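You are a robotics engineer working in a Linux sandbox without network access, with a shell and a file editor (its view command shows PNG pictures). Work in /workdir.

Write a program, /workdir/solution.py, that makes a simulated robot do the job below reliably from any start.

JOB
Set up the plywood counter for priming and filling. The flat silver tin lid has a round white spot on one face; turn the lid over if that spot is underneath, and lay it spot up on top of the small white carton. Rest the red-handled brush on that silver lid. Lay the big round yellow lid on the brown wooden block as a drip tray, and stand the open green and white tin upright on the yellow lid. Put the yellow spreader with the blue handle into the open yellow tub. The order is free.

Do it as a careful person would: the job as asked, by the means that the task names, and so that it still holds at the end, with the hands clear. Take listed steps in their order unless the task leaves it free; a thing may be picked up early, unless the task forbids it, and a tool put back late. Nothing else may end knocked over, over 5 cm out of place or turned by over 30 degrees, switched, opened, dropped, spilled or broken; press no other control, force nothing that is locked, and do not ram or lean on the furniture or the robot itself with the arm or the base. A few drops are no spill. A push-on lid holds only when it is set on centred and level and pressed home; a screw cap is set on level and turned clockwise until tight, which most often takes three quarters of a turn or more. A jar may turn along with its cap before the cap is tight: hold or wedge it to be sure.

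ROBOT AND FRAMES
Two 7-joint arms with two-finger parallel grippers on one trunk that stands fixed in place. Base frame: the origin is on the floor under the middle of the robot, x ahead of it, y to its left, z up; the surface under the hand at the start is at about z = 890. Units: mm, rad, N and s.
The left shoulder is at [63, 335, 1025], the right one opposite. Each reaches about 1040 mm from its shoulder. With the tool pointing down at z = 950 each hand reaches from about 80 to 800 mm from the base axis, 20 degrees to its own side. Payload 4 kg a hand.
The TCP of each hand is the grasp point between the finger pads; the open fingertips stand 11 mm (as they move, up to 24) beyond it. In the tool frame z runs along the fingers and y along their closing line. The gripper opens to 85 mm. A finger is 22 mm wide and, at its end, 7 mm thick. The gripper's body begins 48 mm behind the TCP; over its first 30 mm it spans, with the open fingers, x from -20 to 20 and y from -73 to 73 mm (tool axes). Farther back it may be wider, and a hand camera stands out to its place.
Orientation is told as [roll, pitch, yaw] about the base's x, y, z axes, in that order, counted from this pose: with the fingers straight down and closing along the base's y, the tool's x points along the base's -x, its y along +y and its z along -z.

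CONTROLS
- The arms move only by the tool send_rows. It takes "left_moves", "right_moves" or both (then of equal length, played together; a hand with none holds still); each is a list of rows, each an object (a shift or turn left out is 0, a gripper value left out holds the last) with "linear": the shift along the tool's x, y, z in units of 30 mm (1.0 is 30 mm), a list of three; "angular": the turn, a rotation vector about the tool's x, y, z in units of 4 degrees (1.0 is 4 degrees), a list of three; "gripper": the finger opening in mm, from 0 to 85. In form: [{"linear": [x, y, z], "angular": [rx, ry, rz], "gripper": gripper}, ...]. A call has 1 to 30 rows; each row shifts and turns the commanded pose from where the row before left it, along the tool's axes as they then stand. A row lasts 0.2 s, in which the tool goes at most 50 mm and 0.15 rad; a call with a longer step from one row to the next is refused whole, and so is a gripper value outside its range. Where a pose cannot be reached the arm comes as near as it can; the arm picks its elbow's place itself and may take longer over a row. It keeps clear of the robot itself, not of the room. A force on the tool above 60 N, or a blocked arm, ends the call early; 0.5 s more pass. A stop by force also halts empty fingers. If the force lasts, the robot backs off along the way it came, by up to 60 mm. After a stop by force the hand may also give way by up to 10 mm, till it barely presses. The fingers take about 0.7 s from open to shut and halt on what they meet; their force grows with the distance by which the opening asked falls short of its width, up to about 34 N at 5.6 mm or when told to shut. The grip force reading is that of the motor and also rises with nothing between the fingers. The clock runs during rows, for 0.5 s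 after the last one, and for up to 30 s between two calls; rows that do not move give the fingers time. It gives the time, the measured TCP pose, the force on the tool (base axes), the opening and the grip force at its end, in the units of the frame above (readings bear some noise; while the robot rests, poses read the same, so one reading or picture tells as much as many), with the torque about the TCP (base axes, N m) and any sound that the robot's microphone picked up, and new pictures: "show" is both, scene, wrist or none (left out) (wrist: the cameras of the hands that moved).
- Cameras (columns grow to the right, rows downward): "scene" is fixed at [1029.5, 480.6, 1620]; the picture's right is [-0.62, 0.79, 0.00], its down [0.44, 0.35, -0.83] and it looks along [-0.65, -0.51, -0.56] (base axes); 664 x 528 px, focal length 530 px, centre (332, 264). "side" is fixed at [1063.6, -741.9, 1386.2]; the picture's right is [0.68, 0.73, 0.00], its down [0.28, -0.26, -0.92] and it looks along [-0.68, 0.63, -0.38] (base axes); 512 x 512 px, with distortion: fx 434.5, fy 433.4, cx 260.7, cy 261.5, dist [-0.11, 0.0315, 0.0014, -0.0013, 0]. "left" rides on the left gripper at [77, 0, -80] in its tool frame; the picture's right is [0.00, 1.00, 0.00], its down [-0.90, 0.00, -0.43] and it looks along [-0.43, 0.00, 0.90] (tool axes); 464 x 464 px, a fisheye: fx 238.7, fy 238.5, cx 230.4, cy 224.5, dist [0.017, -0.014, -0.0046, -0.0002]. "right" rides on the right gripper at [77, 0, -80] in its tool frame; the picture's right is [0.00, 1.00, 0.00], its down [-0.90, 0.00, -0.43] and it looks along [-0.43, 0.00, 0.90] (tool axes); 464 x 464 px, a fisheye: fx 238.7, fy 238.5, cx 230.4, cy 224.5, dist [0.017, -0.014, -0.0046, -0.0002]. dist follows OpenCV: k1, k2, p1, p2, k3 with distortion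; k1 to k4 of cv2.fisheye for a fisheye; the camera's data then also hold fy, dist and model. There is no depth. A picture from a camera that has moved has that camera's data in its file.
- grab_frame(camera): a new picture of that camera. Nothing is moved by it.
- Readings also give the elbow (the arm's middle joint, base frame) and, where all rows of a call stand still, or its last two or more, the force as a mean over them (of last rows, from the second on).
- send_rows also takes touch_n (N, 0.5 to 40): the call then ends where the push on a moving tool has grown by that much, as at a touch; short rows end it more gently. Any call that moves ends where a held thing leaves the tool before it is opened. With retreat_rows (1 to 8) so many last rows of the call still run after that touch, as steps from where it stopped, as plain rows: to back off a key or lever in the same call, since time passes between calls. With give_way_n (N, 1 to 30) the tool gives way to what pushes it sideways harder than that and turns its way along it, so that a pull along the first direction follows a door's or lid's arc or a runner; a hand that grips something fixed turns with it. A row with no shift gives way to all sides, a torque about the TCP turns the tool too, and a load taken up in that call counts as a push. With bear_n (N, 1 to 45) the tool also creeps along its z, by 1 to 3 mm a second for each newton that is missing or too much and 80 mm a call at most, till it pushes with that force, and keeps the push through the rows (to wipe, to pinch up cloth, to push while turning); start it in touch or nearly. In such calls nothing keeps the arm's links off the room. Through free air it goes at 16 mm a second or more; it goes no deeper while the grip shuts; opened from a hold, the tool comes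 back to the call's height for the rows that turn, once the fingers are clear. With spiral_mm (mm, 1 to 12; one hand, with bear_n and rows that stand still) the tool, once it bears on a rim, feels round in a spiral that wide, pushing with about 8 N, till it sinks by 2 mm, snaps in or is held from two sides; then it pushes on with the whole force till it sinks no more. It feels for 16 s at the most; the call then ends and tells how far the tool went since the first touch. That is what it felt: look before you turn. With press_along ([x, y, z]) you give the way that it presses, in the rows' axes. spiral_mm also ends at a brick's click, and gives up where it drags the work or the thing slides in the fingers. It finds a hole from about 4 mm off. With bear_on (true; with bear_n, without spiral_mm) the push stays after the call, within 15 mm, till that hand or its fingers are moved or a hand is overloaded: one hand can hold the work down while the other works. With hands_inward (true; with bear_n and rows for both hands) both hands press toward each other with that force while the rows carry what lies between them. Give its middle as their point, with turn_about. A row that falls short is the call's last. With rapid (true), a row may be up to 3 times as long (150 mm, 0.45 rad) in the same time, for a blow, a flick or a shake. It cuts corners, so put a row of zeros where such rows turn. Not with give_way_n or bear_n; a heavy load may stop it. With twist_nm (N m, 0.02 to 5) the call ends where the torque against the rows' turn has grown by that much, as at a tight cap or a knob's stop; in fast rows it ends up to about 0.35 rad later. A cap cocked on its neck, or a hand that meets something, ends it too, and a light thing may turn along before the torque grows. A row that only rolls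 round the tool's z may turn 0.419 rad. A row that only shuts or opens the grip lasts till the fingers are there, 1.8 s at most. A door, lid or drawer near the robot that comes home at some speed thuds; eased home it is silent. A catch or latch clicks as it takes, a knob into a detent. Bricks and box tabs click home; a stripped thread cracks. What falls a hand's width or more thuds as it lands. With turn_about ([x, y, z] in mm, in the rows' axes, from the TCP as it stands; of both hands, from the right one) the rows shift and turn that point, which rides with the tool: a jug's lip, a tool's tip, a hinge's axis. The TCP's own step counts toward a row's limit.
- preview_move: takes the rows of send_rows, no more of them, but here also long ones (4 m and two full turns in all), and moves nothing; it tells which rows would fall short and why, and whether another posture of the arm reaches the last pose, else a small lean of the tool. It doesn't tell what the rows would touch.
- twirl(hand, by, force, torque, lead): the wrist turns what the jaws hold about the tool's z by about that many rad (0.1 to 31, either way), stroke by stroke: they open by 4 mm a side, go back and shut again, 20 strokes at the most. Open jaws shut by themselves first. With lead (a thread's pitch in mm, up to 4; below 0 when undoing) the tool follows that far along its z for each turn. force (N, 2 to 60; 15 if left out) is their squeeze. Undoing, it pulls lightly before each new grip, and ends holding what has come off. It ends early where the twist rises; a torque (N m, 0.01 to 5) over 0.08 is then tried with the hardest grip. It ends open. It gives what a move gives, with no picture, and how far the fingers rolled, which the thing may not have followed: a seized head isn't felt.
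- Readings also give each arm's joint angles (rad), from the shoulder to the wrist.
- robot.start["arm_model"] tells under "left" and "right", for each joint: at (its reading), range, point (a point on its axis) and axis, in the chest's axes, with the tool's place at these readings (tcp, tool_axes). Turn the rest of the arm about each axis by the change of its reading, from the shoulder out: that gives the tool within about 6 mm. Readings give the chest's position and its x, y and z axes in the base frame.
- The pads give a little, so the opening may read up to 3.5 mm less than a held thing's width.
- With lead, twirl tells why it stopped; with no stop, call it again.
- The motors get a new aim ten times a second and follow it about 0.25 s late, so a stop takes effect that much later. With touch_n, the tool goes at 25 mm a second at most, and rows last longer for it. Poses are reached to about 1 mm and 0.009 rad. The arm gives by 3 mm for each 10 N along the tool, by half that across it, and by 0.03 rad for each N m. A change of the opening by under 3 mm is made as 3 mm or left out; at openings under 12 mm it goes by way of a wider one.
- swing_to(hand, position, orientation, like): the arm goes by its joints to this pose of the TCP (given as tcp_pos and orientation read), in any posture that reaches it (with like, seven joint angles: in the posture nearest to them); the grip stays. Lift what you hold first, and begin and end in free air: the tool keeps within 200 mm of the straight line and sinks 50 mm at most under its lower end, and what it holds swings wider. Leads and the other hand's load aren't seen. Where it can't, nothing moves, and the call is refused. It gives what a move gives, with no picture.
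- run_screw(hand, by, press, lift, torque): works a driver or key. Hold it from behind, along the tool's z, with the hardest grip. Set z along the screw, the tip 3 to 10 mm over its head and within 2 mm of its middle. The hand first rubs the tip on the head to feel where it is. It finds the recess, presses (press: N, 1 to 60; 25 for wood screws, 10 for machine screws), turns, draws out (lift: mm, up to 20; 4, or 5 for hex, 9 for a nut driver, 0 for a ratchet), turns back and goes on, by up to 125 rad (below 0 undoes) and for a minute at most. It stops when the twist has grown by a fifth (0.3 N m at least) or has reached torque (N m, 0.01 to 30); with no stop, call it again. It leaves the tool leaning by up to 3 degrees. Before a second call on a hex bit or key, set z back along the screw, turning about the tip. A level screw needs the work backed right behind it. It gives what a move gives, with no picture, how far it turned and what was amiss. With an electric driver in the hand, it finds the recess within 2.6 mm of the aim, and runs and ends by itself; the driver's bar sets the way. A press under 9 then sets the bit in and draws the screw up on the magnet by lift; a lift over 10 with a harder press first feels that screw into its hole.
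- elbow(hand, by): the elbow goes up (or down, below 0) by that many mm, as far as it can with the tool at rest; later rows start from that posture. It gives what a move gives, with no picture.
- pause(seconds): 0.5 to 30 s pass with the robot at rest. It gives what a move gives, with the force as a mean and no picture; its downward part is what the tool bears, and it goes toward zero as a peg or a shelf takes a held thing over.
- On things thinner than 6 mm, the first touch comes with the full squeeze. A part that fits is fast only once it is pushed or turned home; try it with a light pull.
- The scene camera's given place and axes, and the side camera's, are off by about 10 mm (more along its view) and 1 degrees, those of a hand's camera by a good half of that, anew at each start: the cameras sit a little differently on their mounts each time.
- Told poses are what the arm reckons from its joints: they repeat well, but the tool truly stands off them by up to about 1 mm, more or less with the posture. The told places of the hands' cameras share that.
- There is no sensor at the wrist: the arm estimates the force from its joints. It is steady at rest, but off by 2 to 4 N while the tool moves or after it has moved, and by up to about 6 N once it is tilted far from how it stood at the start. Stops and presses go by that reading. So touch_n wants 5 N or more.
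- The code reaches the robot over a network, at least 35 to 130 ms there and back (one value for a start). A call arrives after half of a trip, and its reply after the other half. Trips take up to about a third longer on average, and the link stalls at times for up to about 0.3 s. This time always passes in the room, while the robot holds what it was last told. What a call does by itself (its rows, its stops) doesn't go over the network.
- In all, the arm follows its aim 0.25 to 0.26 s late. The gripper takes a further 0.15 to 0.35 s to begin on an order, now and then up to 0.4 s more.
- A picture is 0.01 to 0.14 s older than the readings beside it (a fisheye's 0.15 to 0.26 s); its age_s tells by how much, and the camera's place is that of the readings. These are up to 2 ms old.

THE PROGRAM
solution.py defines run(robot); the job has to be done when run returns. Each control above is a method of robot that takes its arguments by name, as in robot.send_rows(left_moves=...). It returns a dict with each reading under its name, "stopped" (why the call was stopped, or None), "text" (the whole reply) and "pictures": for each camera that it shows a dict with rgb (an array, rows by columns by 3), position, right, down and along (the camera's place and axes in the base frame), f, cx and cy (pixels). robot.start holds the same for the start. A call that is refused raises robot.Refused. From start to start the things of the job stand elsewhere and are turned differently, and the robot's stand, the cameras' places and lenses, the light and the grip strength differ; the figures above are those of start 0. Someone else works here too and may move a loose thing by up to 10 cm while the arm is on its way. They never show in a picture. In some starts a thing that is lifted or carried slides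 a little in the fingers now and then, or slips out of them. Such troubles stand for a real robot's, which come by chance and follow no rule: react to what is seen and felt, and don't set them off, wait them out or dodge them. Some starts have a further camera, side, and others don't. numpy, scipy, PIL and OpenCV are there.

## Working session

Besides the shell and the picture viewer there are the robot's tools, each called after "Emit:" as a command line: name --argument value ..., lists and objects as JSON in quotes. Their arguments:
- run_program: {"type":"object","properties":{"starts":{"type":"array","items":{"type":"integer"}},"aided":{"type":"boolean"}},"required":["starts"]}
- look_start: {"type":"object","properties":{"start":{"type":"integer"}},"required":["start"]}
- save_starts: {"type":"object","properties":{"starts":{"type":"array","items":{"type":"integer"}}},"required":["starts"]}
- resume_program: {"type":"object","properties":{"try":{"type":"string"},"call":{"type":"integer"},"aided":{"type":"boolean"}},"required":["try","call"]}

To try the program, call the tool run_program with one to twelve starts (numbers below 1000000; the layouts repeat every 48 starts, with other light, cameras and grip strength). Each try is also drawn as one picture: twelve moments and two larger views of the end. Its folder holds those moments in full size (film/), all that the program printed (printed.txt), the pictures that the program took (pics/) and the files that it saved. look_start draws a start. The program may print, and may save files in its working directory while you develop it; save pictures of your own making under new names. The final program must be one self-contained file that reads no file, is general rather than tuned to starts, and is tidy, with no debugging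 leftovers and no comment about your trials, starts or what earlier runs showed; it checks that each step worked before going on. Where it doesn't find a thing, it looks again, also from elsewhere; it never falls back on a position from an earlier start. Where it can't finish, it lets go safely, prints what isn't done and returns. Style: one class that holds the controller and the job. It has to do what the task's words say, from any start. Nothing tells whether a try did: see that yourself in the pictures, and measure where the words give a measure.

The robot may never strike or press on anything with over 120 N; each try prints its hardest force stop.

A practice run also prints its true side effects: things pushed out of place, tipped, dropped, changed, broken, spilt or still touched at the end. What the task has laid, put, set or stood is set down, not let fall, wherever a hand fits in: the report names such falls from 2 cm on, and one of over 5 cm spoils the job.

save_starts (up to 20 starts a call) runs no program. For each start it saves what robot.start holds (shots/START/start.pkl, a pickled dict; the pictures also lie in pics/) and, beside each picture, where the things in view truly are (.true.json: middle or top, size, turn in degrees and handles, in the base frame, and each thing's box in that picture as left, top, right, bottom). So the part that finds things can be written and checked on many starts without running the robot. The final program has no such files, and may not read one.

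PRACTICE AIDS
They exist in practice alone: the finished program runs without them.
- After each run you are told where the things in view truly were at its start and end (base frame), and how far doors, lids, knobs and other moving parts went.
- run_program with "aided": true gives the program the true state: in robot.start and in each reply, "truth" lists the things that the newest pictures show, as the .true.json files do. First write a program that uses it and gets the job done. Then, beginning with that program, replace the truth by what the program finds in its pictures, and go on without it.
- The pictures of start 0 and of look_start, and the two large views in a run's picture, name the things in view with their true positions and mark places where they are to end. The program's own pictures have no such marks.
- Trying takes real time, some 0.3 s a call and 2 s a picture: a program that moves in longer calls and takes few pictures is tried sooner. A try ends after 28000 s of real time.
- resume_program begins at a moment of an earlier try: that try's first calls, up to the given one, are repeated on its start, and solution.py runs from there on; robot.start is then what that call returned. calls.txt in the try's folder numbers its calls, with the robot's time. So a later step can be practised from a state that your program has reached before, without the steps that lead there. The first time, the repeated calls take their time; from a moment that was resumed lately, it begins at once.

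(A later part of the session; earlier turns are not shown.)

```bash
cd /workdir && cat src/head.py src/motion.py
```

```text
"""Sets up the counter for priming and filling.

The cameras find the things by their colours and outlines. Both lids are too wide for the jaws,
so each is slid over an edge of the counter and taken by its faces. The tin is carried by its
wall, the brush by its ferrule and the spreader by its handle. Every step is looked at before
the next, and what has moved or slipped is found again and fetched anew.

Units are mm, N and, for headings, dips and rolls, degrees. A pose is a 4 x 4 matrix.
"""
from types import SimpleNamespace

import cv2
import numpy as np
from scipy import ndimage
from scipy.sparse.csgraph import dijkstra
from scipy.spatial.transform import Rotation

HANDS = ("left", "right")
TOP = 890.0
DEPTH = 900.0
UP = np.array([0.0, 0.0, 1.0])
TOOL_AT_ZERO = np.diag([-1.0, 1.0, -1.0])
WRIST = 309.0
# How far out from its shoulder an arm reaches, and how far out it bears the tin with ease.
REACH = 950.0
EASY_REACH = 920.0

# Half length, half width and height. A thing's pose is at the middle of its underside.
SIZE = {
    "tub": (91.0, 91.0, 178.0),
    "block": (100.0, 80.0, 27.0),
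    "yellow lid": (97.0, 97.0, 21.0),
    "tin": (52.0, 52.0, 70.0),
    "carton": (47.5, 47.5, 110.0),
    "silver lid": (56.0, 56.0, 9.0),
    "spreader": (82.5, 32.0, 16.0),
    "brush": (102.5, 19.0, 14.0),
}
ROUND = ("silver lid", "yellow lid", "tin", "tub")
LIDS = ("silver lid", "yellow lid")
GOAL = {"yellow lid": "block", "tin": "yellow lid", "spreader": "tub",
        "silver lid": "carton", "brush": "silver lid"}
# Where along its length a tool is gripped, and how wide each thing is in the jaws.
GRIP_AT = {"spreader": -62.0, "brush": 39.0}
WIDTH = {"silver lid": 9.0, "yellow lid": 21.0, "tin": 6.0, "brush": 38.0, "spreader": 24.0}
# The openings with which the jaws take a thing and leave it, and how deep they bite a lid.
GAPE = {"silver lid": 52.0, "yellow lid": 70.0, "tin": 42.0, "brush": 68.0, "spreader": 60.0}
RELEASE = {"silver lid": 35.0, "yellow lid": 47.0, "tin": 22.0, "brush": 54.0, "spreader": 40.0}
BITE = 22.0
# The slope by which the yellow lid may droop from the jaws.
SAG = 0.45
# How high a thing is held over its place: enough for that droop, and for the tin's pull on a
# stretched arm.
HOVER = {"silver lid": 35.0, "yellow lid": 90.0, "tin": 55.0, "brush": 40.0, "spreader": 40.0}
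# Jaws that shut to less than this hold nothing.
EMPTY = 1.5
# Places of the left hand (mirrored for the right) from which it looks: position, heading,
# dip and roll. It waits at the last of them.
LOOKOUTS = [((350, 170, 1260), 0, 90, 0), ((480, 200, 1240), -90, 72, 180),
            ((620, 230, 1240), 0, 68, 180), ((330, 400, 1240), -50, 60, 180)]
# How far a fit may move a thing or a hand's camera: three shifts and three turns.
LEVEL = (30, 30, 0.02, 0.01, 0.01, 20)
LOOSE = (30, 30, 20, 15, 15, 20)
ROCKING = (20, 20, 6, 8, 8, 1)
MOUNT = (5, 5, 7, 0.6, 0.6, 0.6)

# Log ratios of red to green and of green to blue, against those of the bare counter.
COLOURS = {"pale": (-0.02, -0.01), "brown": (0.15, 0.26), "yellow": (0.19, 0.85),
           "red": (0.55, 0.02), "blue": (-0.4, -0.5), "green": (-0.25, 0.05)}
# The convex parts of each thing, in the order of the search: colours and shape. A round
# shape is a lower and an upper radius. A flat one is x and half width at each of its ends.
# The last two numbers are the heights of the underside and the top.
PARTS = {
    "tub": [("yellow", (80, 91, 0, 178))],
    "yellow lid": [("yellow", (97, 97, 0, 21))],
    "block": [("brown", (-100, 80, 100, 80, 0, 27))],
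    "tin": [("grey green dark", (52, 52, 0, 70)), ("grey", (52, 52, 69, 70))],
    "carton": [("grey blue dark", (-47.5, 47.5, 47.5, 47.5, 0, 110))],
    "silver lid": [("grey", (56, 56, 0, 9))],
    "spreader": [("blue", (-82.5, 12, 8, 12, 2, 14)), ("yellow", (8, 12, 82.5, 32, 7, 9))],
    "brush": [("red", (-102.5, 10.5, 26, 10.5, 2, 11)), ("brown", (57, 19, 102.5, 19, 3, 11))],
    "counter": [("wood", (0, 440, DEPTH, 440, 0, 0))],
}


class CounterJob:
    """The controller of both arms and the job that they do."""

    def __init__(self, robot):
        self.robot = robot
        self.now = robot.start
        self.random = np.random.default_rng(0)
        self.arms = {hand: self.read_arm(hand) for hand in HANDS}
        self.held = {hand: None for hand in HANDS}
        self.rest = {hand: (self.joints(hand), self.tool(hand)) for hand in HANDS}
        self.things = {}
        self.missing = set()
        self.handled = set()
        self.redo = set()
        self.spot_up = False
        self.high_side = np.zeros(3)
        self.clutter = []
        self.counter = None
        self.mounts = {camera: np.eye(4) for camera in robot.start["pictures"]}
        self.white = {}
        self.views = []

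    # ---------------------------------------------------------------- geometry

    @staticmethod
    def towards(heading):
        angle = np.radians(heading)
        return np.stack([np.cos(angle), np.sin(angle), np.zeros_like(angle)], -1)

    @staticmethod
    def bearing(vector):
        return float(np.degrees(np.arctan2(vector[1], vector[0])))

    @staticmethod
    def pose(position, axes=np.eye(3)):
        result = np.eye(4)
        result[:3, :3], result[:3, 3] = axes, position
        return result

    @staticmethod
    def turn(axis, degrees):
        cos, sin = np.cos(np.radians(degrees)), np.sin(np.radians(degrees))
        first, second = {"x": (1, 2), "y": (2, 0), "z": (0, 1)}[axis]
        result = np.eye(3)
        result[first, first] = result[second, second] = cos
        result[first, second], result[second, first] = -sin, sin
        return result

    def flat(self, position, heading=0.0):
        return self.pose(position, self.turn("z", heading))

    def aim(self, heading, dip, roll):
        """Tool axes. The camera is below the tool at roll 0 and above it at roll 180."""
        return self.turn("z", heading) @ self.turn("y", 90 + dip) @ self.turn("z", roll)

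    def shifted(self, pose, shift):
        return self.pose(pose[:3, 3] + shift, pose[:3, :3])

    @staticmethod
    def apply(pose, points):
        return points @ np.swapaxes(pose[..., :3, :3], -1, -2) + pose[..., None, :3, 3]

    @staticmethod
    def between(first, last, shares):
        """Poses on the straight way from first to last; the shares run along axis -3."""
        shares = np.asarray(shares)[:, None]
        delta = np.swapaxes(first[..., :3, :3], -1, -2) @ last[..., :3, :3]
        spin = Rotation.from_matrix(delta.reshape(-1, 3, 3)).as_rotvec()[:, None] * shares
        result = np.repeat(first[..., None, :, :], len(shares), -3)
        result[..., :3, :3] @= Rotation.from_rotvec(spin.reshape(-1, 3)).as_matrix().reshape(
            result[..., :3, :3].shape)
        result[..., :3, 3] += shares * (last - first)[..., None, :3, 3]
        return result

    def ring(self, radius, height, count):
        return radius * self.towards(np.arange(count) * 360.0 / count) + height * UP

    def at(self, name):
        return self.things[name][:3, 3]

    def heading(self, name):
        return self.bearing(self.things[name][:3, 0])

    def top_of(self, name):
        return self.at(name) + SIZE[name][2] * self.things[name][:3, 2]

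    def tilt(self, name):
        return np.degrees(np.arccos(min(1, abs(self.things[name][2, 2]))))

    def rests_on(self, name, base, within):
        """Whether a thing lies on the top of another, within this distance of its middle."""
        if name not in self.things or base not in self.things:
            return False
        offset = self.at(name) - self.top_of(base)
        return np.hypot(*offset[:2]) < within and abs(offset[2]) < 14

    def covered(self, name):
        """Whether the thing that belongs on this one has been put there."""
        return any(self.rests_on(other, name, SIZE[name][0])
                   for other, base in GOAL.items() if base == name)

    # -------------------------------------------------------------- kinematics

    def read_arm(self, hand):
        model = self.now["arm_model"][hand]
        chest = self.pose(self.now["chest position"], np.array(self.now["chest axes"]).T)
        points = self.apply(chest, np.array(model["point"] + [model["tcp"]]))
        axes = np.array(model["axis"]) @ chest[:3, :3].T
        axes /= np.linalg.norm(axes, axis=1, keepdims=True)
        cross = np.array([np.cross(np.eye(3), axis) for axis in axes])
        tool = Rotation.from_matrix(chest[:3, :3] @ np.array(model["tool_axes"]).T).as_matrix()
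        low, high = np.array(model["range"]).T
        return SimpleNamespace(at=np.array(model["at"]), low=low, high=high, points=points,
                               axes=axes, cross=cross, cross2=cross @ cross, tool=tool)

    def forward(self, hand, joints):
        """Tool poses, joint points and joint axes for a batch of postures."""
        arm = self.arms[hand]
        change = (np.atleast_2d(joints) - arm.at)[..., None, None]
        turns = np.eye(3) + np.sin(change) * arm.cross + (1 - np.cos(change)) * arm.cross2
        frame = np.tile(np.eye(3), (len(change), 1, 1))
        points, axes = [np.tile(arm.points[0], (len(change), 1))], []
        for joint, link in enumerate(np.diff(arm.points, axis=0)):
            axes.append(frame @ arm.axes[joint])
            frame = frame @ turns[:, joint]
            points.append(points[-1] + frame @ link)
        tools = np.tile(np.eye(4), (len(change), 1, 1))
        tools[:, :3, :3], tools[:, :3, 3] = frame @ arm.tool, points[-1]
        return tools, np.stack(points[:-1], 1), np.stack(axes, 1)

    def inverse(self, hand, targets, joints, rounds=5):
        """The postures near the given ones that reach the targets, and which of them do."""
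        arm = self.arms[hand]
        for _ in range(rounds):
            tools, points, axes = self.forward(hand, joints)
            delta = targets[:, :3, :3] @ np.swapaxes(tools[:, :3, :3], 1, 2)
            error = np.hstack([(targets - tools)[:, :3, 3] / 300,
                               Rotation.from_matrix(delta).as_rotvec()])
            lever = np.cross(axes, tools[:, None, :3, 3] - points) / 300
            columns = np.concatenate([lever, axes], 2)
            square = np.swapaxes(columns, 1, 2) @ columns + 0.002 * np.eye(6)
            step = (columns @ np.linalg.solve(square, error[..., None]))[..., 0]
            step *= np.minimum(1, 0.6 / (np.abs(step).max(1, keepdims=True) + 1e-9))
            joints = np.clip(joints + step, arm.low + 0.08, arm.high - 0.08)
        return joints, np.linalg.norm(error, axis=1) < 0.006

    def all_postures(self, hand, targets):
        """Rough postures for each target: the elbow all round, shoulder and wrist both ways."""
        tool, points, axes = (part[0] for part in self.forward(hand, np.zeros(7)))
        straight = np.column_stack([np.cross(axes[3], UP), axes[3], UP])
        signs = np.sign([axis @ straight[:, 2 - n % 2] for n, axis in enumerate(axes)])
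        upper, fore = np.linalg.norm(points[[3, 5]] - points[[1, 3]], axis=1)
        line = targets[:, :3, 3] - WRIST * targets[:, :3, 2] - points[1]
        length = np.linalg.norm(line, axis=1)[:, None, None]
        line = line[:, None] / length
        level = np.cross(UP, line) / np.linalg.norm(line[..., :2], axis=-1, keepdims=True)
        swivel = self.towards(np.arange(-135, 136, 9.0))
        hinge = swivel[:, :1] * level + swivel[:, 1:2] * np.cross(line, level)
        cosine = (upper ** 2 + length ** 2 - fore ** 2) / (2 * upper * length)
        lift = np.arccos(np.clip(cosine, -1, 1))
        limb = np.cos(lift) * line + np.sin(lift) * np.cross(line, hinge)
        lower = (length * line - upper * limb) / fore
        frames = [np.stack([np.cross(hinge, z), hinge, z], -1) for z in (limb, lower)]
        bend = np.arccos(np.clip((limb * lower).sum(-1, keepdims=True), -1, 1))
        hand_frame = targets[:, None, :3, :3] @ tool[:3, :3].T @ straight

        def both_ways(axes):
            angles = np.stack([np.arctan2(axes[..., 1, 2], axes[..., 0, 2]),
                               np.arccos(np.clip(axes[..., 2, 2], -1, 1)),
                               np.arctan2(axes[..., 2, 1], -axes[..., 2, 0])], -1)
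            return angles, angles * (1, -1, 1) - np.copysign((np.pi, 0, np.pi), angles)

        return signs * np.concatenate(
            [np.concatenate([shoulder, bend, wrist], -1)
             for shoulder in both_ways(straight.T @ frames[0])
             for wrist in both_ways(np.swapaxes(frames[1], -1, -2) @ hand_frame)], 1)

    def joints(self, hand):
        return np.array(self.now[hand + "_joint angles"])

    def width(self, hand):
        return self.now[hand + "_width"]

    def tool(self, hand):
        axes = Rotation.from_euler("xyz", self.now[hand + "_orientation"]).as_matrix()
        return self.pose(self.now[hand + "_tcp_pos"], axes @ TOOL_AT_ZERO)

    def stretch(self, hand, pose):
        """The level distance from the shoulder to a pose."""
        return np.hypot(*(pose[:2, 3] - self.arms[hand].points[1, :2]))

    @staticmethod
    def other(hand):
        return HANDS[1 - HANDS.index(hand)]

    # --------------------------------------------------------------- clearance

    @staticmethod
    def tip(width):
        """How far the fingertips stand beyond the TCP at this opening."""
        return np.sqrt(57 ** 2 - (width / 2 - 7) ** 2) - 33.4

    def on_corner(self, point, axes, width):
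        """The tool pose that puts the lowest part of the fingertips on this point."""
        across = np.clip(-6 * axes[2, :2], -1, 1) * [11, width / 2 + 7]
        return self.pose(point - axes @ [*across, self.tip(width)], axes)

    def hand_balls(self, width):
        """Balls (x, y, z, radius) in the tool frame that fill the hand and its cameras."""
        half, tip = width / 2, self.tip(width)
        link = np.array([7, half + 18, tip - 50, 11])
        knuckle = np.array([7, 52 + 0.09 * width, -68 - 0.2 * width, 11])
        quarter = [(7.5, half + 3.5, tip - 3.5, 3.5), link, (link + knuckle) / 2, knuckle,
                   *[(4.5, half + 6.5, tip - back, 6.5) for back in (12, 24, 35)]]
        balls = [np.multiply(ball, (x, y, 1, 1))
                 for ball in quarter for x in (1, -1) for y in (1, -1)]
        balls += [(0, y, z, 20) for y in (-22, 22) for z in (-68, -90)]
        balls += [(0, 0, -118, 38), (0, 0, -150, 39), (0, 0, -190, 42), (0, 0, -230, 43),
                  (0, 0, -270, 50), (0, 0, -WRIST, 55), (-45, 0, -92, 16), (-45, 0, -113, 16),
                  (78, 0, -100, 24), (55, -25, -163, 26), (55, 25, -163, 26)]
        return np.array(balls, float)

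    def thing_balls(self, name):
        length, breadth, height = SIZE[name]
        if name == "tin":
            radius = 12.0
            points = np.vstack([self.ring(length - radius, z, 10) for z in (12, 35, 58)])
        elif name in LIDS:
            radius = height / 2
            points = np.vstack([self.ring(share * (length - radius), radius, count)
< truncated lines 316-386 >
...:3, :3].T + inward[:3, 3])
            if circle is not None:
                local[..., 0] = np.abs(np.hypot(local[..., 0], local[..., 1]) - circle)
                local[..., 1] = 0
            local -= half
            outside = np.sqrt((np.maximum(local, 0) ** 2).sum(-1))
            result = np.minimum(result, outside + np.minimum(local.max(-1), 0))
        return result

    def inside(self, points):
        """How far the points lie within the counter's near and left edges."""
        local = (points - self.counter.frame[:3, 3]) @ self.counter.frame[:3, :3]
        return np.minimum(local[..., 0], -local[..., 1])

    def hand_gap(self, tools, balls, solids):
        points = self.apply(tools, balls[:, :3])
        return (self.distance(points, solids) - balls[:, 3]).min(-1)

    def arm_gap(self, hand, joints, balls, solids):
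        """The room left between the arm's links and the solids, and all of it and the robot."""
        tools, points, _ = self.forward(hand, joints)
        links, radii = self.link_balls(points)
        coarse = np.vstack([[(0, 0, -10, 42), (0, 45, -60, 36), (0, -45, -60, 36)],
                            balls[balls[:, 3] > 21], balls[len(self.hand_balls(0)):][::2]])
        ends = self.apply(tools, coarse[:, :3])
        every = np.concatenate([links[:, 2:], ends], 1)
        sizes = np.concatenate([radii[2:], coarse[:, 3]])
        others = self.arm_balls(self.other(hand), *self.rest[self.other(hand)])
        others = others[(others[:, 3] > 10) | (np.arange(len(others)) % 4 == 0)]
        apart = np.sqrt(np.maximum(
            (every ** 2).sum(-1)[..., None] + (others[:, :3] ** 2).sum(-1)
            - 2 * every @ others[:, :3].T, 0))
        own = np.linalg.norm(ends[:, :, None] - links[:, None, :4], axis=-1)
        return np.min([(self.distance(links[:, 1:7], solids) - radii[1:7]).min(1) - 10,
                       (self.distance(every, self.body_solids()) - sizes).min(1),
                       (apart - sizes[:, None] - others[:, 3]).min((1, 2)) - 25,
                       (own - coarse[:, 3, None] - radii[:4]).min((1, 2))], 0)

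    # ---------------------------------------------------------------- planning

    def choose(self, hand, options, width, touch=(), carry_from=None):
        """Of options (cost, poses, note), the best that the arm can follow, with its first
        posture. Only the fingers may come into the things that touch names. With a load, the
        arm keeps close to the posture that it carries it from."""
        if not options:
            return None
        keys = np.array([option[1] for option in options])
        legs = [self.between(keys[:, n], keys[:, n + 1], (1 / 3, 2 / 3, 1))
                for n in range(keys.shape[1] - 1)]
        paths = np.concatenate([keys[:, :1]] + legs, 1)
        wrists = paths[..., :3, 3] - WRIST * paths[..., :3, 2]
        reach = np.linalg.norm(wrists - self.arms[hand].points[1], axis=-1)
        usable = np.flatnonzero((reach.min(1) > 265) & (reach.max(1) < 728))
        balls = self.hand_balls(width)
        body = balls[:, 3] > 10
        gaps = np.minimum(self.hand_gap(paths[usable], balls[body], self.solids()),
                          self.hand_gap(paths[usable], balls[~body], self.solids(touch))).min(1)
        costs = np.array([options[n][0] for n in usable]) + np.clip(23 - gaps, 0, None) / 10
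        costs += np.clip(reach.max(1)[usable] - 690, 0, None) / 30
        order = [n for n in np.argsort(costs) if gaps[n] > 3 and np.isfinite(costs[n])]
        best = None
        for start in range(0, min(len(order), 300), 15):
            batch = order[start:start + 15]
            if best and best.cost < costs[batch[0]] + 1.5:
                break
            postures, strain = self.postures(hand, paths[usable[batch]], balls, carry_from)
            total = strain + costs[batch]
            winner = int(np.argmin(total))
            if np.isfinite(total[winner]) and (best is None or total[winner] < best.cost):
                _, poses, note = options[usable[batch[winner]]]
                best = SimpleNamespace(hand=hand, cost=total[winner], joints=postures[winner],
                                       poses=poses, width=width, note=note)
        return best

    def strain(self, hand, joints, balls, solids):
        """How awkward each posture is, by joints near their stops, an arm turned backwards and
        tight gaps; endless where it is at a stop or touches something."""
        arm = self.arms[hand]
        slack = np.minimum(joints - arm.low, arm.high - joints).min(1)
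        result, free = np.full(len(joints), np.inf), slack > 0.13
        if free.any():
            gap = self.arm_gap(hand, joints[free], balls, solids)
            result[free] = np.where(gap > 15, np.clip(60 - gap, 0, None) / 25, np.inf)
        return (result + 6 * np.clip(0.5 - slack, 0, None)
                + 3 * np.clip(np.abs(joints[:, 0]) - 2, 0, None))

    def postures(self, hand, paths, balls, carry_from, tries=8):
        """For each path the posture to begin it in, and how awkward the arm gets on it."""
        present, toll = (self.joints(hand), 0.3) if carry_from is None else (carry_from, 0.9)
        solids = self.solids()
        rough = [self.all_postures(hand, paths[:, step]) for step in (0, paths.shape[1] // 2)]
        rating = np.max([self.strain(hand, joints.reshape(-1, 7), balls, solids)
                         for joints in rough], 0).reshape(len(paths), -1)
        rating = np.minimum(rating, 50) + toll * np.linalg.norm(rough[0] - present, axis=2)
        rating += 0.5 * self.random.random(rating.shape)
        seeds = np.take_along_axis(rough[0], np.argsort(rating)[:, :tries, None], 1)
        seeds[:, -1] = present
        paths = np.repeat(paths, tries, 0)
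        first, valid = self.inverse(hand, paths[:, 0], seeds.reshape(-1, 7), 10)
        worst, joints = np.where(valid, 0, np.inf), first.copy()
        for step in range(paths.shape[1]):
            alive = np.flatnonzero(np.isfinite(worst))
            if len(alive):
                joints[alive], valid = self.inverse(hand, paths[alive, step], joints[alive])
                strain = self.strain(hand, joints[alive], balls, solids)
                worst[alive] = np.maximum(worst[alive], np.where(valid, strain, np.inf))
        worst = (worst + toll * np.linalg.norm(first - present, axis=1)).reshape(-1, tries)
        pick = np.arange(len(worst)), worst.argmin(1)
        return first.reshape(-1, tries, 7)[pick], worst[pick]

    def route(self, hand, goal, margin, wary):
        """A clear way in joint space, as a list of legs. The tin stays upright. On a wary way
        any load stays low over the counter, and away from its edges and the open vessels."""
        arm, start, load = self.arms[hand], self.joints(hand), self.held[hand]
        balls, solids = self.load_balls(self.width(hand), load), self.solids()
        ends = np.array([start, goal])
        first_tool, last_tool = self.forward(hand, ends)[0]

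        def room(joints):
            tools = self.forward(hand, joints)[0]
            gaps = [self.hand_gap(tools, balls, solids), self.arm_gap(hand, joints, balls, solids)]
            if load and wary:
                middle = (tools @ load.hold)[:, :3, 3]
                height = max((tool @ load.hold)[2, 3] for tool in (first_tool, last_tool))
                gaps += [self.inside(middle) / 2.5, (height + 250 - middle[:, 2]) / 5]
                gaps += [np.hypot(*(middle - self.at(name))[:, :2].T) - SIZE[name][0]
                         for name in ("tub", "tin")
                         if name in self.things and name not in (load.name, GOAL[load.name])]
            return np.array(gaps)

        spare = room(ends) - 2

        def leg(first, last):
            """The postures from first towards last as far as they are clear, and if all are."""
            count = int(np.abs(last - first).max() / 0.05) + 2
            joints, valid = np.linspace(first, last, count), np.ones(count, bool)
            if load and load.name == "tin":
                tools = self.forward(hand, joints)[0]
                tilted = tools[:, :3, :3] @ first_tool[2, :3]
                spin = np.cross(tilted, UP)
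                spin *= (np.arccos(np.clip(tilted[:, 2], -1, 1))
                         / (np.linalg.norm(spin, axis=1) + 1e-9))[:, None]
                tools[:, :3, :3] = Rotation.from_rotvec(spin).as_matrix() @ tools[:, :3, :3]
                joints, valid = self.inverse(hand, tools, joints)
                valid[1:] &= np.abs(np.diff(joints, axis=0)).max(1) < 0.15
            away = np.abs(joints[:, None] - ends).max(2)
            valid &= (room(joints) > np.minimum((spare[:, None] + 30 * away).min(2), margin)).all(0)
            valid[0] = True
            return (joints, True) if valid.all() else (joints[:np.argmin(valid)], False)

        legs = self.connect(start, goal, leg, arm.low + 0.15, arm.high - 0.15)
        if legs is None:
            return None
        for _ in range(50 if len(legs) > 1 else 0):
            points = [(n, k) for n, part in enumerate(legs) for k in range(len(part))]
            (a, i), (b, k) = (points[n] for n in np.sort(self.random.choice(len(points), 2)))
            if a < b:
                cut, clear = leg(legs[a][i], legs[b][k])
                if clear:
                    legs[a:b + 1] = [part for part in (legs[a][:i + 1], cut, legs[b][k:])
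                                     if len(part) > 1]
        return legs

    def connect(self, start, goal, leg, low, high):
        """Grows a tree of legs from each end until the two meet."""
        direct, clear = leg(start, goal)
        if clear:
            return [direct]
        trees = [[(start, None, None)], [(goal, None, None)]]

        def grow(tree, target):
            nearest = int(np.argmin([np.abs(node[0] - target).sum() for node in tree]))
            part, whole = leg(tree[nearest][0], target)
            if len(part) > 2 or whole:
                tree.append((part[-1], nearest, part))
                return True, whole
            return False, False

        def branch(tree):
            node, parts = tree[-1], []
            while node[1] is not None:
                parts.append(node[2])
                node = tree[node[1]]
            return parts

        for count in range(1000):
            ours, theirs = trees[count % 2], trees[1 - count % 2]
            centre = start + self.random.random() * (goal - start)
            if count % 4 > 1:
                centre = ours[self.random.integers(len(ours))][0]
            target = np.clip(centre + self.random.normal(0, min(1.2, 0.3 + count / 200), 7),
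                             low, high)
            if grow(ours, target)[0] and grow(theirs, ours[-1][0])[1]:
                return branch(trees[0])[::-1] + [part[::-1] for part in branch(trees[1])]
        return None

    # ------------------------------------------------------------------ moving

    def command(self, control, **arguments):
        """Calls a control of the robot and keeps its readings. False if stopped or refused."""
        try:
            reply = getattr(self.robot, control)(**arguments)
        except self.robot.Refused:
            return False
        self.now = {**self.now, **reply}
        return not reply["stopped"]

    def swing(self, hand, joints):
        tool = self.forward(hand, joints)[0][0]
        axes = tool[:3, :3] @ TOOL_AT_ZERO
        yaw = np.arctan2(axes[1, 0], axes[0, 0])
        rest = self.turn("z", -np.degrees(yaw)) @ axes
        angles = [np.arctan2(-rest[1, 2], rest[1, 1]), np.arctan2(-rest[2, 0], rest[0, 0]), yaw]
        return self.command("swing_to", hand=hand, position=tool[:3, 3].tolist(),
                            orientation=np.array(angles).tolist(), like=joints.tolist())

    def waypoints(self, hand, leg):
        """As few postures of a leg as keep the swings between them on it."""
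        result, first = [], 0
        places = self.forward(hand, leg)[0][:, :3, 3]
        while first < len(leg) - 1:
            last = first + 1
            while last + 1 < len(leg):
                part = slice(first, last + 2)
                count = last + 2 - first
                bent = np.abs(leg[part] - np.linspace(leg[first], leg[last + 1], count)).max()
                bow = places[part] - np.linspace(places[first], places[last + 1], count)
                if bent > 0.025 or np.abs(bow).max() > 40:
                    break
                last += 1
            result.append(leg[last])
            first = last
        return result

    def travel(self, plan):
        """Takes the arm through free air to where a plan begins. Stretched out with a load, it
        may sag a little short of there."""
        hand = plan.hand
        for _ in range(3):
            if np.abs(self.joints(hand) - plan.joints).max() < 0.06:
                break
            legs = (self.route(hand, plan.joints, margin=35, wary=True)
                    or self.route(hand, plan.joints, margin=14, wary=True)
                    or self.route(hand, plan.joints, margin=14, wary=False))
            if legs is None:
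                return False
            if all(self.swing(hand, joints) and self.still_holds(hand)
                   for leg in legs for joints in self.waypoints(hand, leg)):
                break
            if not self.still_holds(hand):
                return False
        else:
            return False
        if self.miss(hand, plan.poses[0]) > 8:
            self.move(hand, plan.poses[:1])
        return self.miss(hand, plan.poses[0]) < 45

    def miss(self, hand, pose):
        return np.linalg.norm(self.tool(hand)[:3, 3] - pose[:3, 3])

    def move(self, hand, poses, step=25.0, **manner):
        """Moves the tool in straight lines through the poses. False if it didn't get there."""
        rows, last = [], self.tool(hand)
        for pose in poses:
            angle = Rotation.from_matrix(last[:3, :3].T @ pose[:3, :3]).magnitude()
            count = int(max(np.linalg.norm(pose[:3, 3] - last[:3, 3]), 300 * angle) / step) + 1
            for following in self.between(last, pose, np.arange(1, count + 1) / count):
                delta = np.linalg.inv(last) @ following
                spin = Rotation.from_matrix(delta[:3, :3]).as_rotvec(degrees=True)
                rows.append({"linear": (delta[:3, 3] / 30).tolist(),
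                             "angular": (spin / 4).tolist()})
                last = following
        return all(self.command("send_rows", **{hand + "_moves": rows[n:n + 30]}, **manner)
                   for n in range(0, len(rows), 30)) and self.miss(hand, last) < 10

    def jaws(self, hand, opening):
        if opening == 0 or abs(self.width(hand) - opening) > 3:
            self.command("send_rows", **{hand + "_moves": [{"gripper": float(opening)}]})

    def still_holds(self, hand):
        return self.held[hand] is None or self.width(hand) > EMPTY
```

```bash
cd /workdir && sed -n 125,205p src/motion.py; cat src/job.py
```

```text
            radius = 12.0
            points = np.vstack([self.ring(length - radius, z, 10) for z in (12, 35, 58)])
        elif name in LIDS:
            radius = height / 2
            points = np.vstack([self.ring(share * (length - radius), radius, count)
                                for share, count in ((1, 24), (0.55, 10), (0, 1))])
            if name == "yellow lid":
                points = np.vstack([points, points[:24] - SAG * (points[:24, :1] + length) * UP])
        else:
            radius = height / 2
            points = [(x, 0, radius) for x in np.linspace(-1, 1, 11) * (length - radius)]
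            points += [(length - radius, y * (breadth - radius), radius) for y in (-1, 1)]
        return np.column_stack([points, np.full(len(points), radius)])

    def load_balls(self, width, load):
        """The balls of the hand, followed by those of what it holds."""
        if load is None:
            return self.hand_balls(width)
        balls = self.thing_balls(load.name)
        balls[:, :3] = self.apply(load.hold, balls[:, :3])
        return np.vstack([self.hand_balls(width), balls])

    @staticmethod
    def link_balls(points):
        shares = np.array([0.25, 0.5, 0.75, 1.0])[:, None]
        upper = points[:, 1:2] + shares * (points[:, 3:4] - points[:, 1:2])
        fore = points[:, 3:4] + shares * (points[:, 5:6] - points[:, 3:4])
        return np.concatenate([upper, fore], 1), np.array([52, 50, 55, 66, 52, 46, 50, 55.0])

    def arm_balls(self, hand, joints, tool):
        """Where the whole arm is in this posture, in the base frame."""
        links, radii = self.link_balls(self.forward(hand, joints)[1])
        balls = self.hand_balls(self.width(hand))
        balls[:, :3] = self.apply(tool, balls[:, :3])
        return np.vstack([np.column_stack([links[0], radii]), balls])

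    def solid(self, pose, size, circle=None):
        """A box, or with circle a disc or a tube of that middle radius, standing on the pose."""
        middle = self.shifted(pose, pose[:3, 2] * size[2] / 2)
        return np.linalg.inv(middle), np.array([size[0], size[1], size[2] / 2]), circle

    def thing_solid(self, name):
        length, breadth, height = SIZE[name]
        if name in ("tub", "tin"):
            wall = 5 if name == "tub" else 3
            return self.solid(self.things[name], (wall, wall, height), length + 1 - wall)
        return self.solid(self.things[name], SIZE[name], 0 if name in ROUND else None)

    def solids(self, skip=()):
        """The counter, the worktop and wall on its right, and all that stands on it."""
        gone = {load.name for load in self.held.values() if load} | set(skip)
        result = [self.thing_solid(name) for name in self.things if name not in gone]
        if self.counter is None:
            return result + [self.solid(self.flat((1170, 0, 0)), (1000, 900, TOP + 200))]
        frame, span = self.counter.frame, self.counter.span
        if "counter" not in gone:
            result.append(self.solid(frame @ self.flat((1000, -1000, -900)), (1000, 1000, 900)))
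        for start, height in ((span, 45), (span + 170, 250), (span + 330, 2000)):
            side = frame @ self.flat((0, -start - 1000, -900))
            result.append(self.solid(side, (3000, 1000, 900 + height)))
        return result + self.clutter

    def body_solids(self):
        """The robot's plate, mast, head and arm feet, and a fence that no arm crosses behind."""
        feet = [self.solid(self.flat((*arm.points[0, :2], 700)), (50, 50, 380), 0)
                for arm in self.arms.values()]
        return [self.solid(self.flat((32, 0, 0)), (135, 465, 745)),
                self.solid(self.flat((-60, 0, 700)), (42, 42, 800), 0),
                self.solid(self.flat((-560, 0, 0)), (500, 5, 2000)),
                self.solid(self.flat((-30, 0, 1460)), (100, 130, 160))] + feet

    def distance(self, points, solids):
        """From each point to the nearest solid; below zero inside one."""
        result = np.full(points.shape[:-1], 1e4)
        for inward, half, circle in solids:
            local = np.abs(points @ inward[:3, :3].T + inward[:3, 3])
            if circle is not None:
                local[..., 0] = np.abs(np.hypot(local[..., 0], local[..., 1]) - circle)
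                local[..., 1] = 0
            local -= half
            outside = np.sqrt((np.maximum(local, 0) ** 2).sum(-1))

    # ------------------------------------------------------- plans for the job

    def grips(self, name):
        """The ways to hold a thing: a cost and the tool's pose in the thing's frame."""
        radius, _, height = SIZE[name]
        width = WIDTH[name]
        if name in LIDS:
            position = (BITE - radius - self.tip(width), 0, height / 2 + 1)
            return [(0, self.pose(position, self.aim(0, 0, roll))) for roll in (90, 270)]
        result = []
        for dip in (35, 45, 58, 70, 80, 90, 100, 110, 122, 135, 145):
            for roll in (0, 180):
                axes = self.aim(0, dip, roll)
                if name == "tin":
                    lean = abs(axes[0, 2])
                    wall = np.array([0, radius - 2.5 - 2 * lean, height - max(9, 19 - 20 * lean)])
                    result.append((((dip - 90) / 35) ** 2, self.pose(wall - 4 * axes[:, 2], axes)))
                else:
                    result.append((((dip - 90) / 55) ** 2,
                                   self.on_corner(np.array([GRIP_AT[name], 0, -0.5]), axes, width)))
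        return result

    def pick_paths(self, name, pose, grip):
        """Costs and paths that come down to this grip on a thing at this pose, and lift it."""
        pivot = self.flat((GRIP_AT.get(name, 0), 0, 0))
        for turn in range(0, 360, 20) if name == "tin" else (0, -15, 15, -30, 30):
            tool = pose @ pivot @ self.flat((0, 0, 0), turn) @ np.linalg.inv(pivot) @ grip
            above = self.shifted(tool, 45 * UP)
            yield 0 if name == "tin" else (turn / 17) ** 2, [above, tool, above]

    def scoop_paths(self, name, pose, grip):
        """The same for a lid's overhanging rim. A tool that dips pinches the rim askew and
        raises it until the lid lies along the pads."""
        radius, _, height = SIZE[name]
        for heading in range(0, 360, 10):
            bitten = pose[:3, 3] - (radius - BITE) * self.towards(heading)
            if bitten[2] < TOP + 60 and self.inside(bitten) > -5:
                continue
            far = self.flat(pose[:3, 3] + radius * self.towards(heading), heading)
            for dip in (0, 20, 32, 45):
                axes = self.turn("y", dip)
                tool = self.pose((0, 0, 0), axes) @ self.flat((radius, 0, 0)) @ grip
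                askew = axes[:, 2] * ((BITE * axes[0, 2] + height) / axes[0, 0] - height) / 2
                arc = [far @ self.shifted(tool, (1 - share) ** 2 * askew
                                          + self.turn("y", share * dip) @ (-2 * radius, 0, 0))
                       for share in (0, 0.33, 0.67, 1)]
                start = self.shifted(arc[0], -40 * arc[0][:3, 2])
                yield (dip / 27) ** 2, [start, *arc, self.shifted(arc[-1], HOVER[name] * UP)]

    def plan_pick(self, hand, name, places):
        """The best grip at one of the numbered places (cost, pose), with the way on from there."""
        grips, paths = self.grips(name), self.scoop_paths if name in LIDS else self.pick_paths
        options = [(cost + toll + extra, path, SimpleNamespace(kind=kind, place=index))
                   for kind, (cost, grip) in enumerate(grips)
                   for index, (toll, place) in places.items()
                   for extra, path in paths(name, place, grip)]
        below = [other for other in self.things if self.top_of(other)[2] < self.at(name)[2] + 5]
        touch = [name] if name in LIDS else [name, "counter", *below]
        onward = {}
        while True:
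            plan = self.choose(hand, [(cost + onward.get(note.kind, 0), path, note)
                                      for cost, path, note in options], GAPE[name], touch)
            if plan is None:
                return None
            plan.hold = np.linalg.inv(grips[plan.note.kind][1])
            if name == "silver lid" and not self.spot_up:
                plan.hold = plan.hold @ self.pose(SIZE[name][2] * UP, self.turn("x", 180))
            if plan.note.kind in onward:
                return plan
            ending = self.plan_place(hand, name, plan.hold, plan.joints)
            onward[plan.note.kind] = max(ending.cost - 3, 0) if ending else np.inf
            if onward[plan.note.kind] < 0.7:
                return plan

    def goal_poses(self, name):
        """Costs and poses at which a thing is where the job wants it."""
        length, _, height = SIZE[name]
        base = GOAL[name]
        centre = self.at(base).copy()
        if name == "tin":
            offset = (0.4 * (self.at("block") - centre) + 22 * self.high_side)[:2]
            centre[:2] += offset * 25 / max(np.linalg.norm(offset), 25)
        for heading in range(0, 360, 15):
            frame = self.flat(centre, heading)
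            if name == "spreader":
                for slope, ahead in ((35, 63), (42, 58), (48, 56), (55, 42), (55, 28)):
                    axes = self.turn("y", slope)
                    yield ((slope - 35) / 7,
                           frame @ self.pose((ahead, 0, 7) - axes @ (length, 0, height / 2), axes))
            else:
                middle = 8 if name == "brush" else 0
                for back in (0, 12, 24, 44) if name == "tin" else (0,):
                    pose = frame @ self.flat((-middle - back, 0, SIZE[base][2]))
                    if np.hypot(*(pose[:3, 3] - self.at(base))[:2]) < 31:
                        yield (back / 14) ** 2, pose

    def free_poses(self, name):
        """Costs and poses at which a thing can lie free on the counter within easy reach."""
        points = self.grid(TOP, 40.0).reshape(-1, 3)
        points = points[self.on_counter(points, SIZE[name][0] + 20)]
        gaps = self.distance(points + 5 * UP, self.solids([name, "counter"])) - SIZE[name][0]
        costs = np.linalg.norm(points[:, :2] - (430, self.at(GOAL[name])[1] / 3), axis=1) / 100
        costs += np.clip(40 - gaps, 0, None) / 20 + 100 * (gaps < 0)
        for index in np.argsort(costs)[:8]:
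            for heading in range(0, 360, 30) if gaps[index] > 0 else ():
                yield costs[index] + self.random.random(), self.flat(points[index], heading)

    def lid_paths(self, name, target, hold):
        """The far rim is set down first; the near one then slides off the sloping finger."""
        radius, opening = SIZE[name][0], RELEASE[name]
        grip = np.linalg.inv(hold)
        frame = self.flat(target[:3, 3], self.bearing(target[:3, :3] @ grip[:3, 2]))
        level = np.linalg.inv(frame) @ target @ grip
        least = np.degrees(np.arcsin(((opening - WIDTH[name]) / 2 + 8) / (2 * radius - BITE)))
        for slope in (least, least + 7, least + 14):
            down = (frame @ self.pose((radius, 0, 2), self.turn("y", slope))
                    @ self.flat((-radius, 0, 0)) @ level)
            for toll, dips in ((0, (38, 48)), (2.5, (max(28, slope + 10),) * 2)):
                under, out = (frame @ self.on_corner(np.array([bite - radius, 0, 2.5]),
                                                     self.turn("y", dip) @ level[:3, :3], opening)
                              for bite, dip in zip((BITE - 5, -25), dips))
                yield (toll + (slope - least) / 7, [self.shifted(down, HOVER[name] * UP),
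                                                    down, under, out, self.shifted(out, 70 * UP)])

    def tub_paths(self, target, hold):
        """The blade goes in first. A steeper way in takes less reach."""
        blade = self.flat((SIZE["spreader"][0], 0, 0))
        inward = (self.at("tub") - (target @ blade)[:3, 3]) * (0.6, 0.6, 0)
        down = target @ np.linalg.inv(hold)
        for steeper in (0, 18, 36):
            entry = self.shifted(target @ blade @ self.pose((0, 0, 0), self.turn("y", steeper)),
                                 inward + 200 * UP) @ np.linalg.inv(hold @ blade)
            yield steeper / 30, [entry, down, *self.between(down, entry, (0.33, 0.67, 1))]

    def plan_place(self, hand, name, hold, joints, aside=False):
        """The best way to set a thing down at its goal or, failing that, on the counter."""
        aside = aside or not self.done(GOAL[name])
        options, base = [], "counter" if aside else GOAL[name]
        for cost, target in self.free_poses(name) if aside else self.goal_poses(name):
            down = target @ np.linalg.inv(hold)
            above = self.shifted(down, HOVER[name] * UP)
            paths = (self.lid_paths(name, target, hold) if name in LIDS else
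                     self.tub_paths(target, hold) if base == "tub" else [(0, [above, down, above])])
            if name == "tin":
                cost += max(0, self.stretch(hand, target) - EASY_REACH) / 5
            note = SimpleNamespace(place=target, aside=aside)
            options += [(cost + extra + 10 * aside, path, note) for extra, path in paths]
        touch = [name] if base == "tub" else [name, base]
        plan = self.choose(hand, options, RELEASE[name], touch, joints)
        return plan if plan or aside else self.plan_place(hand, name, hold, joints, True)

    def slide_map(self, name):
        """Places for a lid, the present one first, and the costs of the free legs between them."""
        radius, inset = SIZE[name][0], 0.4 * SIZE[name][0]
        solids, cells = self.solids([name, "counter"]), self.grid(TOP + 4)
        room = self.distance(cells, solids) - radius
        steps = inset + np.arange(0, 800, 35.0)
        nodes = self.apply(self.counter.frame, np.array(
            [(x, -y, 0) for x in steps for y in steps if max(x, y) > radius]))
        free = self.distance(nodes + 4 * UP, solids) > radius + 3
        nodes = np.vstack([self.at(name), nodes[free]])
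        lengths = np.linalg.norm(nodes[:, None] - nodes, axis=2)
        first, last = np.nonzero((lengths > 0) & (lengths < 330))
        ways = (np.linspace(nodes[first], nodes[last], 30) - cells[0, 0])[..., :2]
        gaps = ndimage.map_coordinates(room, ways.T / 4, order=1, mode="nearest")
        tolls = 1 + (np.clip(20 - gaps, 0, None) ** 2).mean(1) / 30
        costs = np.zeros_like(lengths)
        costs[first, last] = ((0.7 + tolls * lengths[first, last] / 300)
                              * (gaps.min(1) > np.minimum(gaps[:, 0] - 1.5, 2)))
        return nodes, costs

    def fingertips(self, points):
        """Costs and paths that bring the shut fingertips down, through the points and up again."""
        path = [points[0] + 45 * UP, *points, points[-1] + 45 * UP]
        for dip in (90, 75, 62, 50, 40):
            for heading in range(0, 360, 15):
                tip = self.on_corner(5 * UP, self.aim(heading, dip, 180), 0)
                yield ((90 - dip) / 35) ** 2, [self.shifted(tip, point) for point in path]

    def plan_slide(self, hand, name, legs):
        """The best way to press on a thing with shut fingers and slide it along one of the legs."""
        options = []
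        for cost, end in legs:
            ahead = self.towards(self.bearing(end - self.at(name)))
            wide = name in LIDS and self.inside(end) > 60 and self.tilt(name) < 5
            for lead in (0, 30) if wide else (0,):
                points = np.linspace(self.top_of(name), end + SIZE[name][2] * UP, 4) + lead * ahead
                options += [(cost + lead / 30 + extra, path, end)
                            for extra, path in self.fingertips(points)]
        return self.choose(hand, options, 0, [name])

    def plan_nudge(self, hand, name, prop):
        """The best way to push a lid by its raised rim off the thing that props it up."""
        downhill = self.towards(self.bearing(self.things[name][:3, 2]))
        level = np.array([*self.at(name)[:2], self.top_of(prop)[2] - 1.5])
        clear = self.distance(self.at(name), [self.thing_solid(prop)])
        points = [level - back * downhill for back in (SIZE[name][0] + 24, clear)]
        end = self.at(name) + (SIZE[name][0] + 8 - clear) * downhill
        return self.choose(hand, [(cost, path, end) for cost, path in self.fingertips(points)],
                           0, [name, prop])

    def slide_towards(self, name, nodes, costs, targets):
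        """A plan for the next leg to the nearest target: the best leg, else any that gains."""
        rest = dijkstra(costs.T, indices=targets, min_only=True)
        ends = np.flatnonzero((costs[0] > 0) & (rest < rest[0] - 0.05))
        ends = ends[np.argsort((costs[0] + rest)[ends])]
        short = ends[np.linalg.norm(nodes[ends] - nodes[0], axis=1) < 100]
        for group in (ends[:1], [*ends[1:30:5], *short[:6]]):
            legs = [(costs[0, end] + rest[end] - rest[0], nodes[end]) for end in group]
            plan = self.either_hand(self.plan_slide, name, legs)
            if plan:
                return plan
        return None

    def slide_free(self, name, reach):
        """A plan for the next leg to some free place within this distance of the robot."""
        nodes, costs = self.slide_map(name)
        free = ((self.distance(nodes + 4 * UP, self.solids([name, "counter"])) > SIZE[name][0] + 15)
                & (np.hypot(*nodes[:, :2].T) < reach) & self.on_counter(nodes, SIZE[name][0]))
        return self.slide_towards(name, nodes, costs, np.flatnonzero(free)) if free.any() else None

    def either_hand(self, planner, *arguments):
        """The better of the two hands' plans."""
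        plans = [planner(hand, *arguments) for hand in HANDS]
        return min(filter(None, plans), key=lambda plan: plan.cost, default=None)

    def props_of(self, name):
        """The low things on which a lid lies with its rim up."""
        if name not in self.things or not 5 < self.tilt(name) < 40:
            return []
        return [prop for prop in ("block", "yellow lid")
                if prop != name and prop in self.things and self.top_of(prop)[2] < TOP + 40
                and 0 < self.distance(self.at(name), [self.thing_solid(prop)]) < SIZE[name][0] + 3]

    def next_step(self, name):
        """What to do next to bring a thing to its goal: an action, what it acts on, its plan."""
        for hand, load in self.held.items():
            if load:
                return self.place, name, self.plan_place(hand, name, load.hold, self.joints(hand))
        raised = self.at(name)[2] > TOP + 60
        if raised or name not in LIDS:
            plan = self.either_hand(self.plan_pick, name, {0: (0, self.things[name])})
            if plan or raised or name == "tin":
                return self.pick, name, plan
            return self.slide, name, self.slide_free(name, 650)
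        for prop in self.props_of("silver lid"):
            return self.nudge, "silver lid", self.either_hand(self.plan_nudge, "silver lid", prop)
        nodes, costs = self.slide_map(name)
        totals = dijkstra(costs, indices=0)
        at_edge = np.flatnonzero(np.isfinite(totals) & (self.inside(nodes) < 0.65 * SIZE[name][0]))
        places = {node: (totals[node] + 2 * (node > 0), self.flat(nodes[node])) for node in at_edge
                  if node or self.tilt(name) < 5}
        plan = self.either_hand(self.plan_pick, name, places)
        if plan is None or plan.note.place == 0:
            return self.pick, name, plan
        return self.slide, name, self.slide_towards(name, nodes, costs, [plan.note.place])

    # ------------------------------------------------------------ doing the job

    def slide(self, name, plan):
        hand, (above, start, *_, clear) = plan.hand, plan.poses
        way = (plan.note - self.at(name)) * (1, 1, 0)
        touched = (self.move(hand, [above, self.shifted(start, 6 * UP)])
                   and not self.move(hand, [self.shifted(start, -25 * UP)], step=3, touch_n=6))
        tool = self.tool(hand)
        if touched:
            self.move(hand, [self.shifted(tool, way * (1 + 2 / np.linalg.norm(way)))],
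                      step=3 if self.tilt(name) > 5 else 10,
                      bear_n=6, press_along=(-tool[2, :3]).tolist())
            middle = self.at(name) + (self.tool(hand) - tool)[:3, 3]
            self.things[name] = self.flat((*middle[:2], TOP), self.heading(name))
        self.move(hand, [self.pose((*self.tool(hand)[:2, 3], clear[2, 3]), clear[:3, :3])])
        return touched

    def nudge(self, name, plan):
        hand, (above, start, end, clear) = plan.hand, plan.poses
        pushed = self.reach_gently(hand, above, start) < 6 and self.move(hand, [end], step=3)
        if pushed:
            self.things[name] = self.flat((*plan.note[:2], TOP))
        self.move(hand, [self.pose((*self.tool(hand)[:2, 3], clear[2, 3]), clear[:3, :3])])
        return pushed

    def reach_gently(self, hand, start, end):
        """Goes straight from start to end, by touch on the last 45 mm. Returns what is left."""
        share = max(0, 1 - 45 / np.linalg.norm((end - start)[:3, 3]))
        self.move(hand, [start, *self.between(start, end, [share])], step=15)
        for push in (6, 8, 8):
            if 4 < self.miss(hand, end) < 60:
                self.move(hand, [end], step=3, touch_n=push)
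        return self.miss(hand, end)

    def pick(self, name, plan):
        hand, (start, grip, *arc, lifted) = plan.hand, plan.poses
        if self.reach_gently(hand, start, grip) < 12:
            self.jaws(hand, 0)
            self.handled.add(name)
            if self.move(hand, arc, step=6) and -5 < self.width(hand) - WIDTH[name] < 8:
                least = np.clip(self.width(hand) - 2, EMPTY, 6.2)
                self.move(hand, [lifted], step=10)
                if self.width(hand) > least and self.miss(hand, lifted) < 10:
                    self.held[hand] = SimpleNamespace(name=name, hold=plan.hold)
                    return True
            if self.width(hand) > EMPTY:
                self.move(hand, [grip], step=3, touch_n=6)
            else:
                print(f"The {name} was missed or has slipped while it was lifted.")
            self.jaws(hand, plan.width)
        self.move(hand, [start], step=10)
        return False

    def place(self, name, plan):
        hand, (above, down, *leaving) = plan.hand, plan.poses
        early = 12 if name in LIDS else 35
        if self.reach_gently(hand, above, down) > early or not self.still_holds(hand):
            self.move(hand, [above], step=10)
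            return False
        self.jaws(hand, plan.width)
        self.held[hand], self.things[name] = None, plan.note.place
        return self.move(hand, leaving, step=8)

    def go_to(self, plan):
        """Gets the other arm out of the way, and this one to where its plan begins."""
        self.park(self.other(plan.hand))
        if not self.held[plan.hand]:
            self.jaws(plan.hand, plan.width)
        return self.travel(plan)

    def let_go(self, hand):
        """Sets down what the hand still holds, on a free place or else straight below."""
        load = self.held[hand]
        if self.still_holds(hand):
            plan = self.plan_place(hand, load.name, load.hold, self.joints(hand), aside=True)
            if plan and self.go_to(plan):
                self.place(load.name, plan)
        if self.held[hand]:
            tool = self.tool(hand)
            if self.still_holds(hand):
                self.move(hand, [self.shifted(tool, (TOP - tool[2, 3]) * UP)], step=5, touch_n=6)
            else:
                print(f"The {load.name} has slipped while it was carried.")
            self.jaws(hand, RELEASE[load.name])
            self.move(hand, [self.shifted(self.tool(hand), -50 * tool[:3, 2])], step=10)
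            self.held[hand] = None
            self.things.pop(load.name)
            self.redo.add(load.name)

    def still_there(self, names, hand):
        """Looks, and tells whether these things are still found and the hand has kept its load."""
        return not set(names) & set(self.look()) and self.still_holds(hand)

    def amend(self, plan, anchor, things, hold):
        """Lets a plan follow small changes of the thing it goes to, and of the load, since they
        stood as given. False if anything has moved too far for that."""
        load = self.held[plan.hand]
        slip = hold @ np.linalg.inv(load.hold) if load else np.eye(4)
        if anchor in GRIP_AT:
            change = self.things[anchor] @ np.linalg.inv(things[anchor])
        else:
            change = self.pose(self.at(anchor) - things[anchor][:3, 3])
        poses = [change @ pose @ slip for pose in plan.poses]
        shifts = [self.at(name) - pose[:3, 3] for name, pose in things.items()
                  if not load or name != load.name]
        if (np.linalg.norm(shifts, axis=1).max() > 15
                or np.abs(np.subtract(poses, plan.poses) * (200, 200, 200, 1)).max() > 15):
            return False
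        plan.poses = poses
        return True

    def bring(self, name):
        """Step by step: plans, goes to where the step begins, looks, acts and looks again."""
        picks = 0
        self.redo.discard(name)
        for _ in range(14):
            action, subject, plan = self.next_step(name)
            picks += action == self.pick
            if plan is None or picks > 4:
                break
            load, needed = self.held[plan.hand], (subject, GOAL[name])
            before = dict(self.things), load and load.hold
            if not (self.go_to(plan) and self.still_there(needed, plan.hand)):
                break
            if not self.amend(plan, GOAL[name] if load else subject, *before):
                continue
            if not action(subject, plan):
                break
            if action != self.pick and not self.still_there(needed, plan.hand):
                break
            if action == self.place and not (plan.note.aside and self.ready(name)):
                return self.done(name)
        for hand in HANDS:
            if self.held[hand]:
                self.let_go(hand)
        return False

    def done(self, name):
        """Whether a thing is in its place. One that has only fallen there is set down anew."""
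        if name not in GOAL:
            return True
        if name == "spreader":
            return (name in self.things and "tub" in self.things
                    and np.hypot(*(self.at(name) - self.at("tub"))[:2]) < SIZE["tub"][0] - 15)
        return (self.rests_on(name, GOAL[name], 50 if name == "yellow lid" else 35)
                and self.tilt(name) < 12 and (name in LIDS or name not in self.redo)
                and (name != "silver lid" or self.spot_up))

    def ready(self, name):
        """Whether a thing is to be moved now: to its goal, or off a base that is out of place."""
        base = GOAL[name]
        if name not in self.things or base not in self.things or self.covered(name):
            return False
        return not self.done(name) if self.done(base) else self.covered(base)

    def work(self):
        attempts = dict.fromkeys(GOAL, 0)
        while True:
            self.search()
            worked = None
            while worked is not False:
                waiting = [name for name in GOAL if self.ready(name) and attempts[name] < 9]
                if not waiting:
                    break
                name = min(waiting, key=attempts.get)
                attempts[name] += 1
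                worked = self.bring(name)
            if worked is None:
                break
        for name, base in GOAL.items():
            missing = [thing for thing in (name, base) if thing not in self.things]
            if not self.done(name):
                print(f"Not done: the {name} is not in its place at the {base}."
                      + "".join(f" The {thing} was not found on the counter." for thing in missing))


def run(robot):
    CounterJob(robot).work()
```

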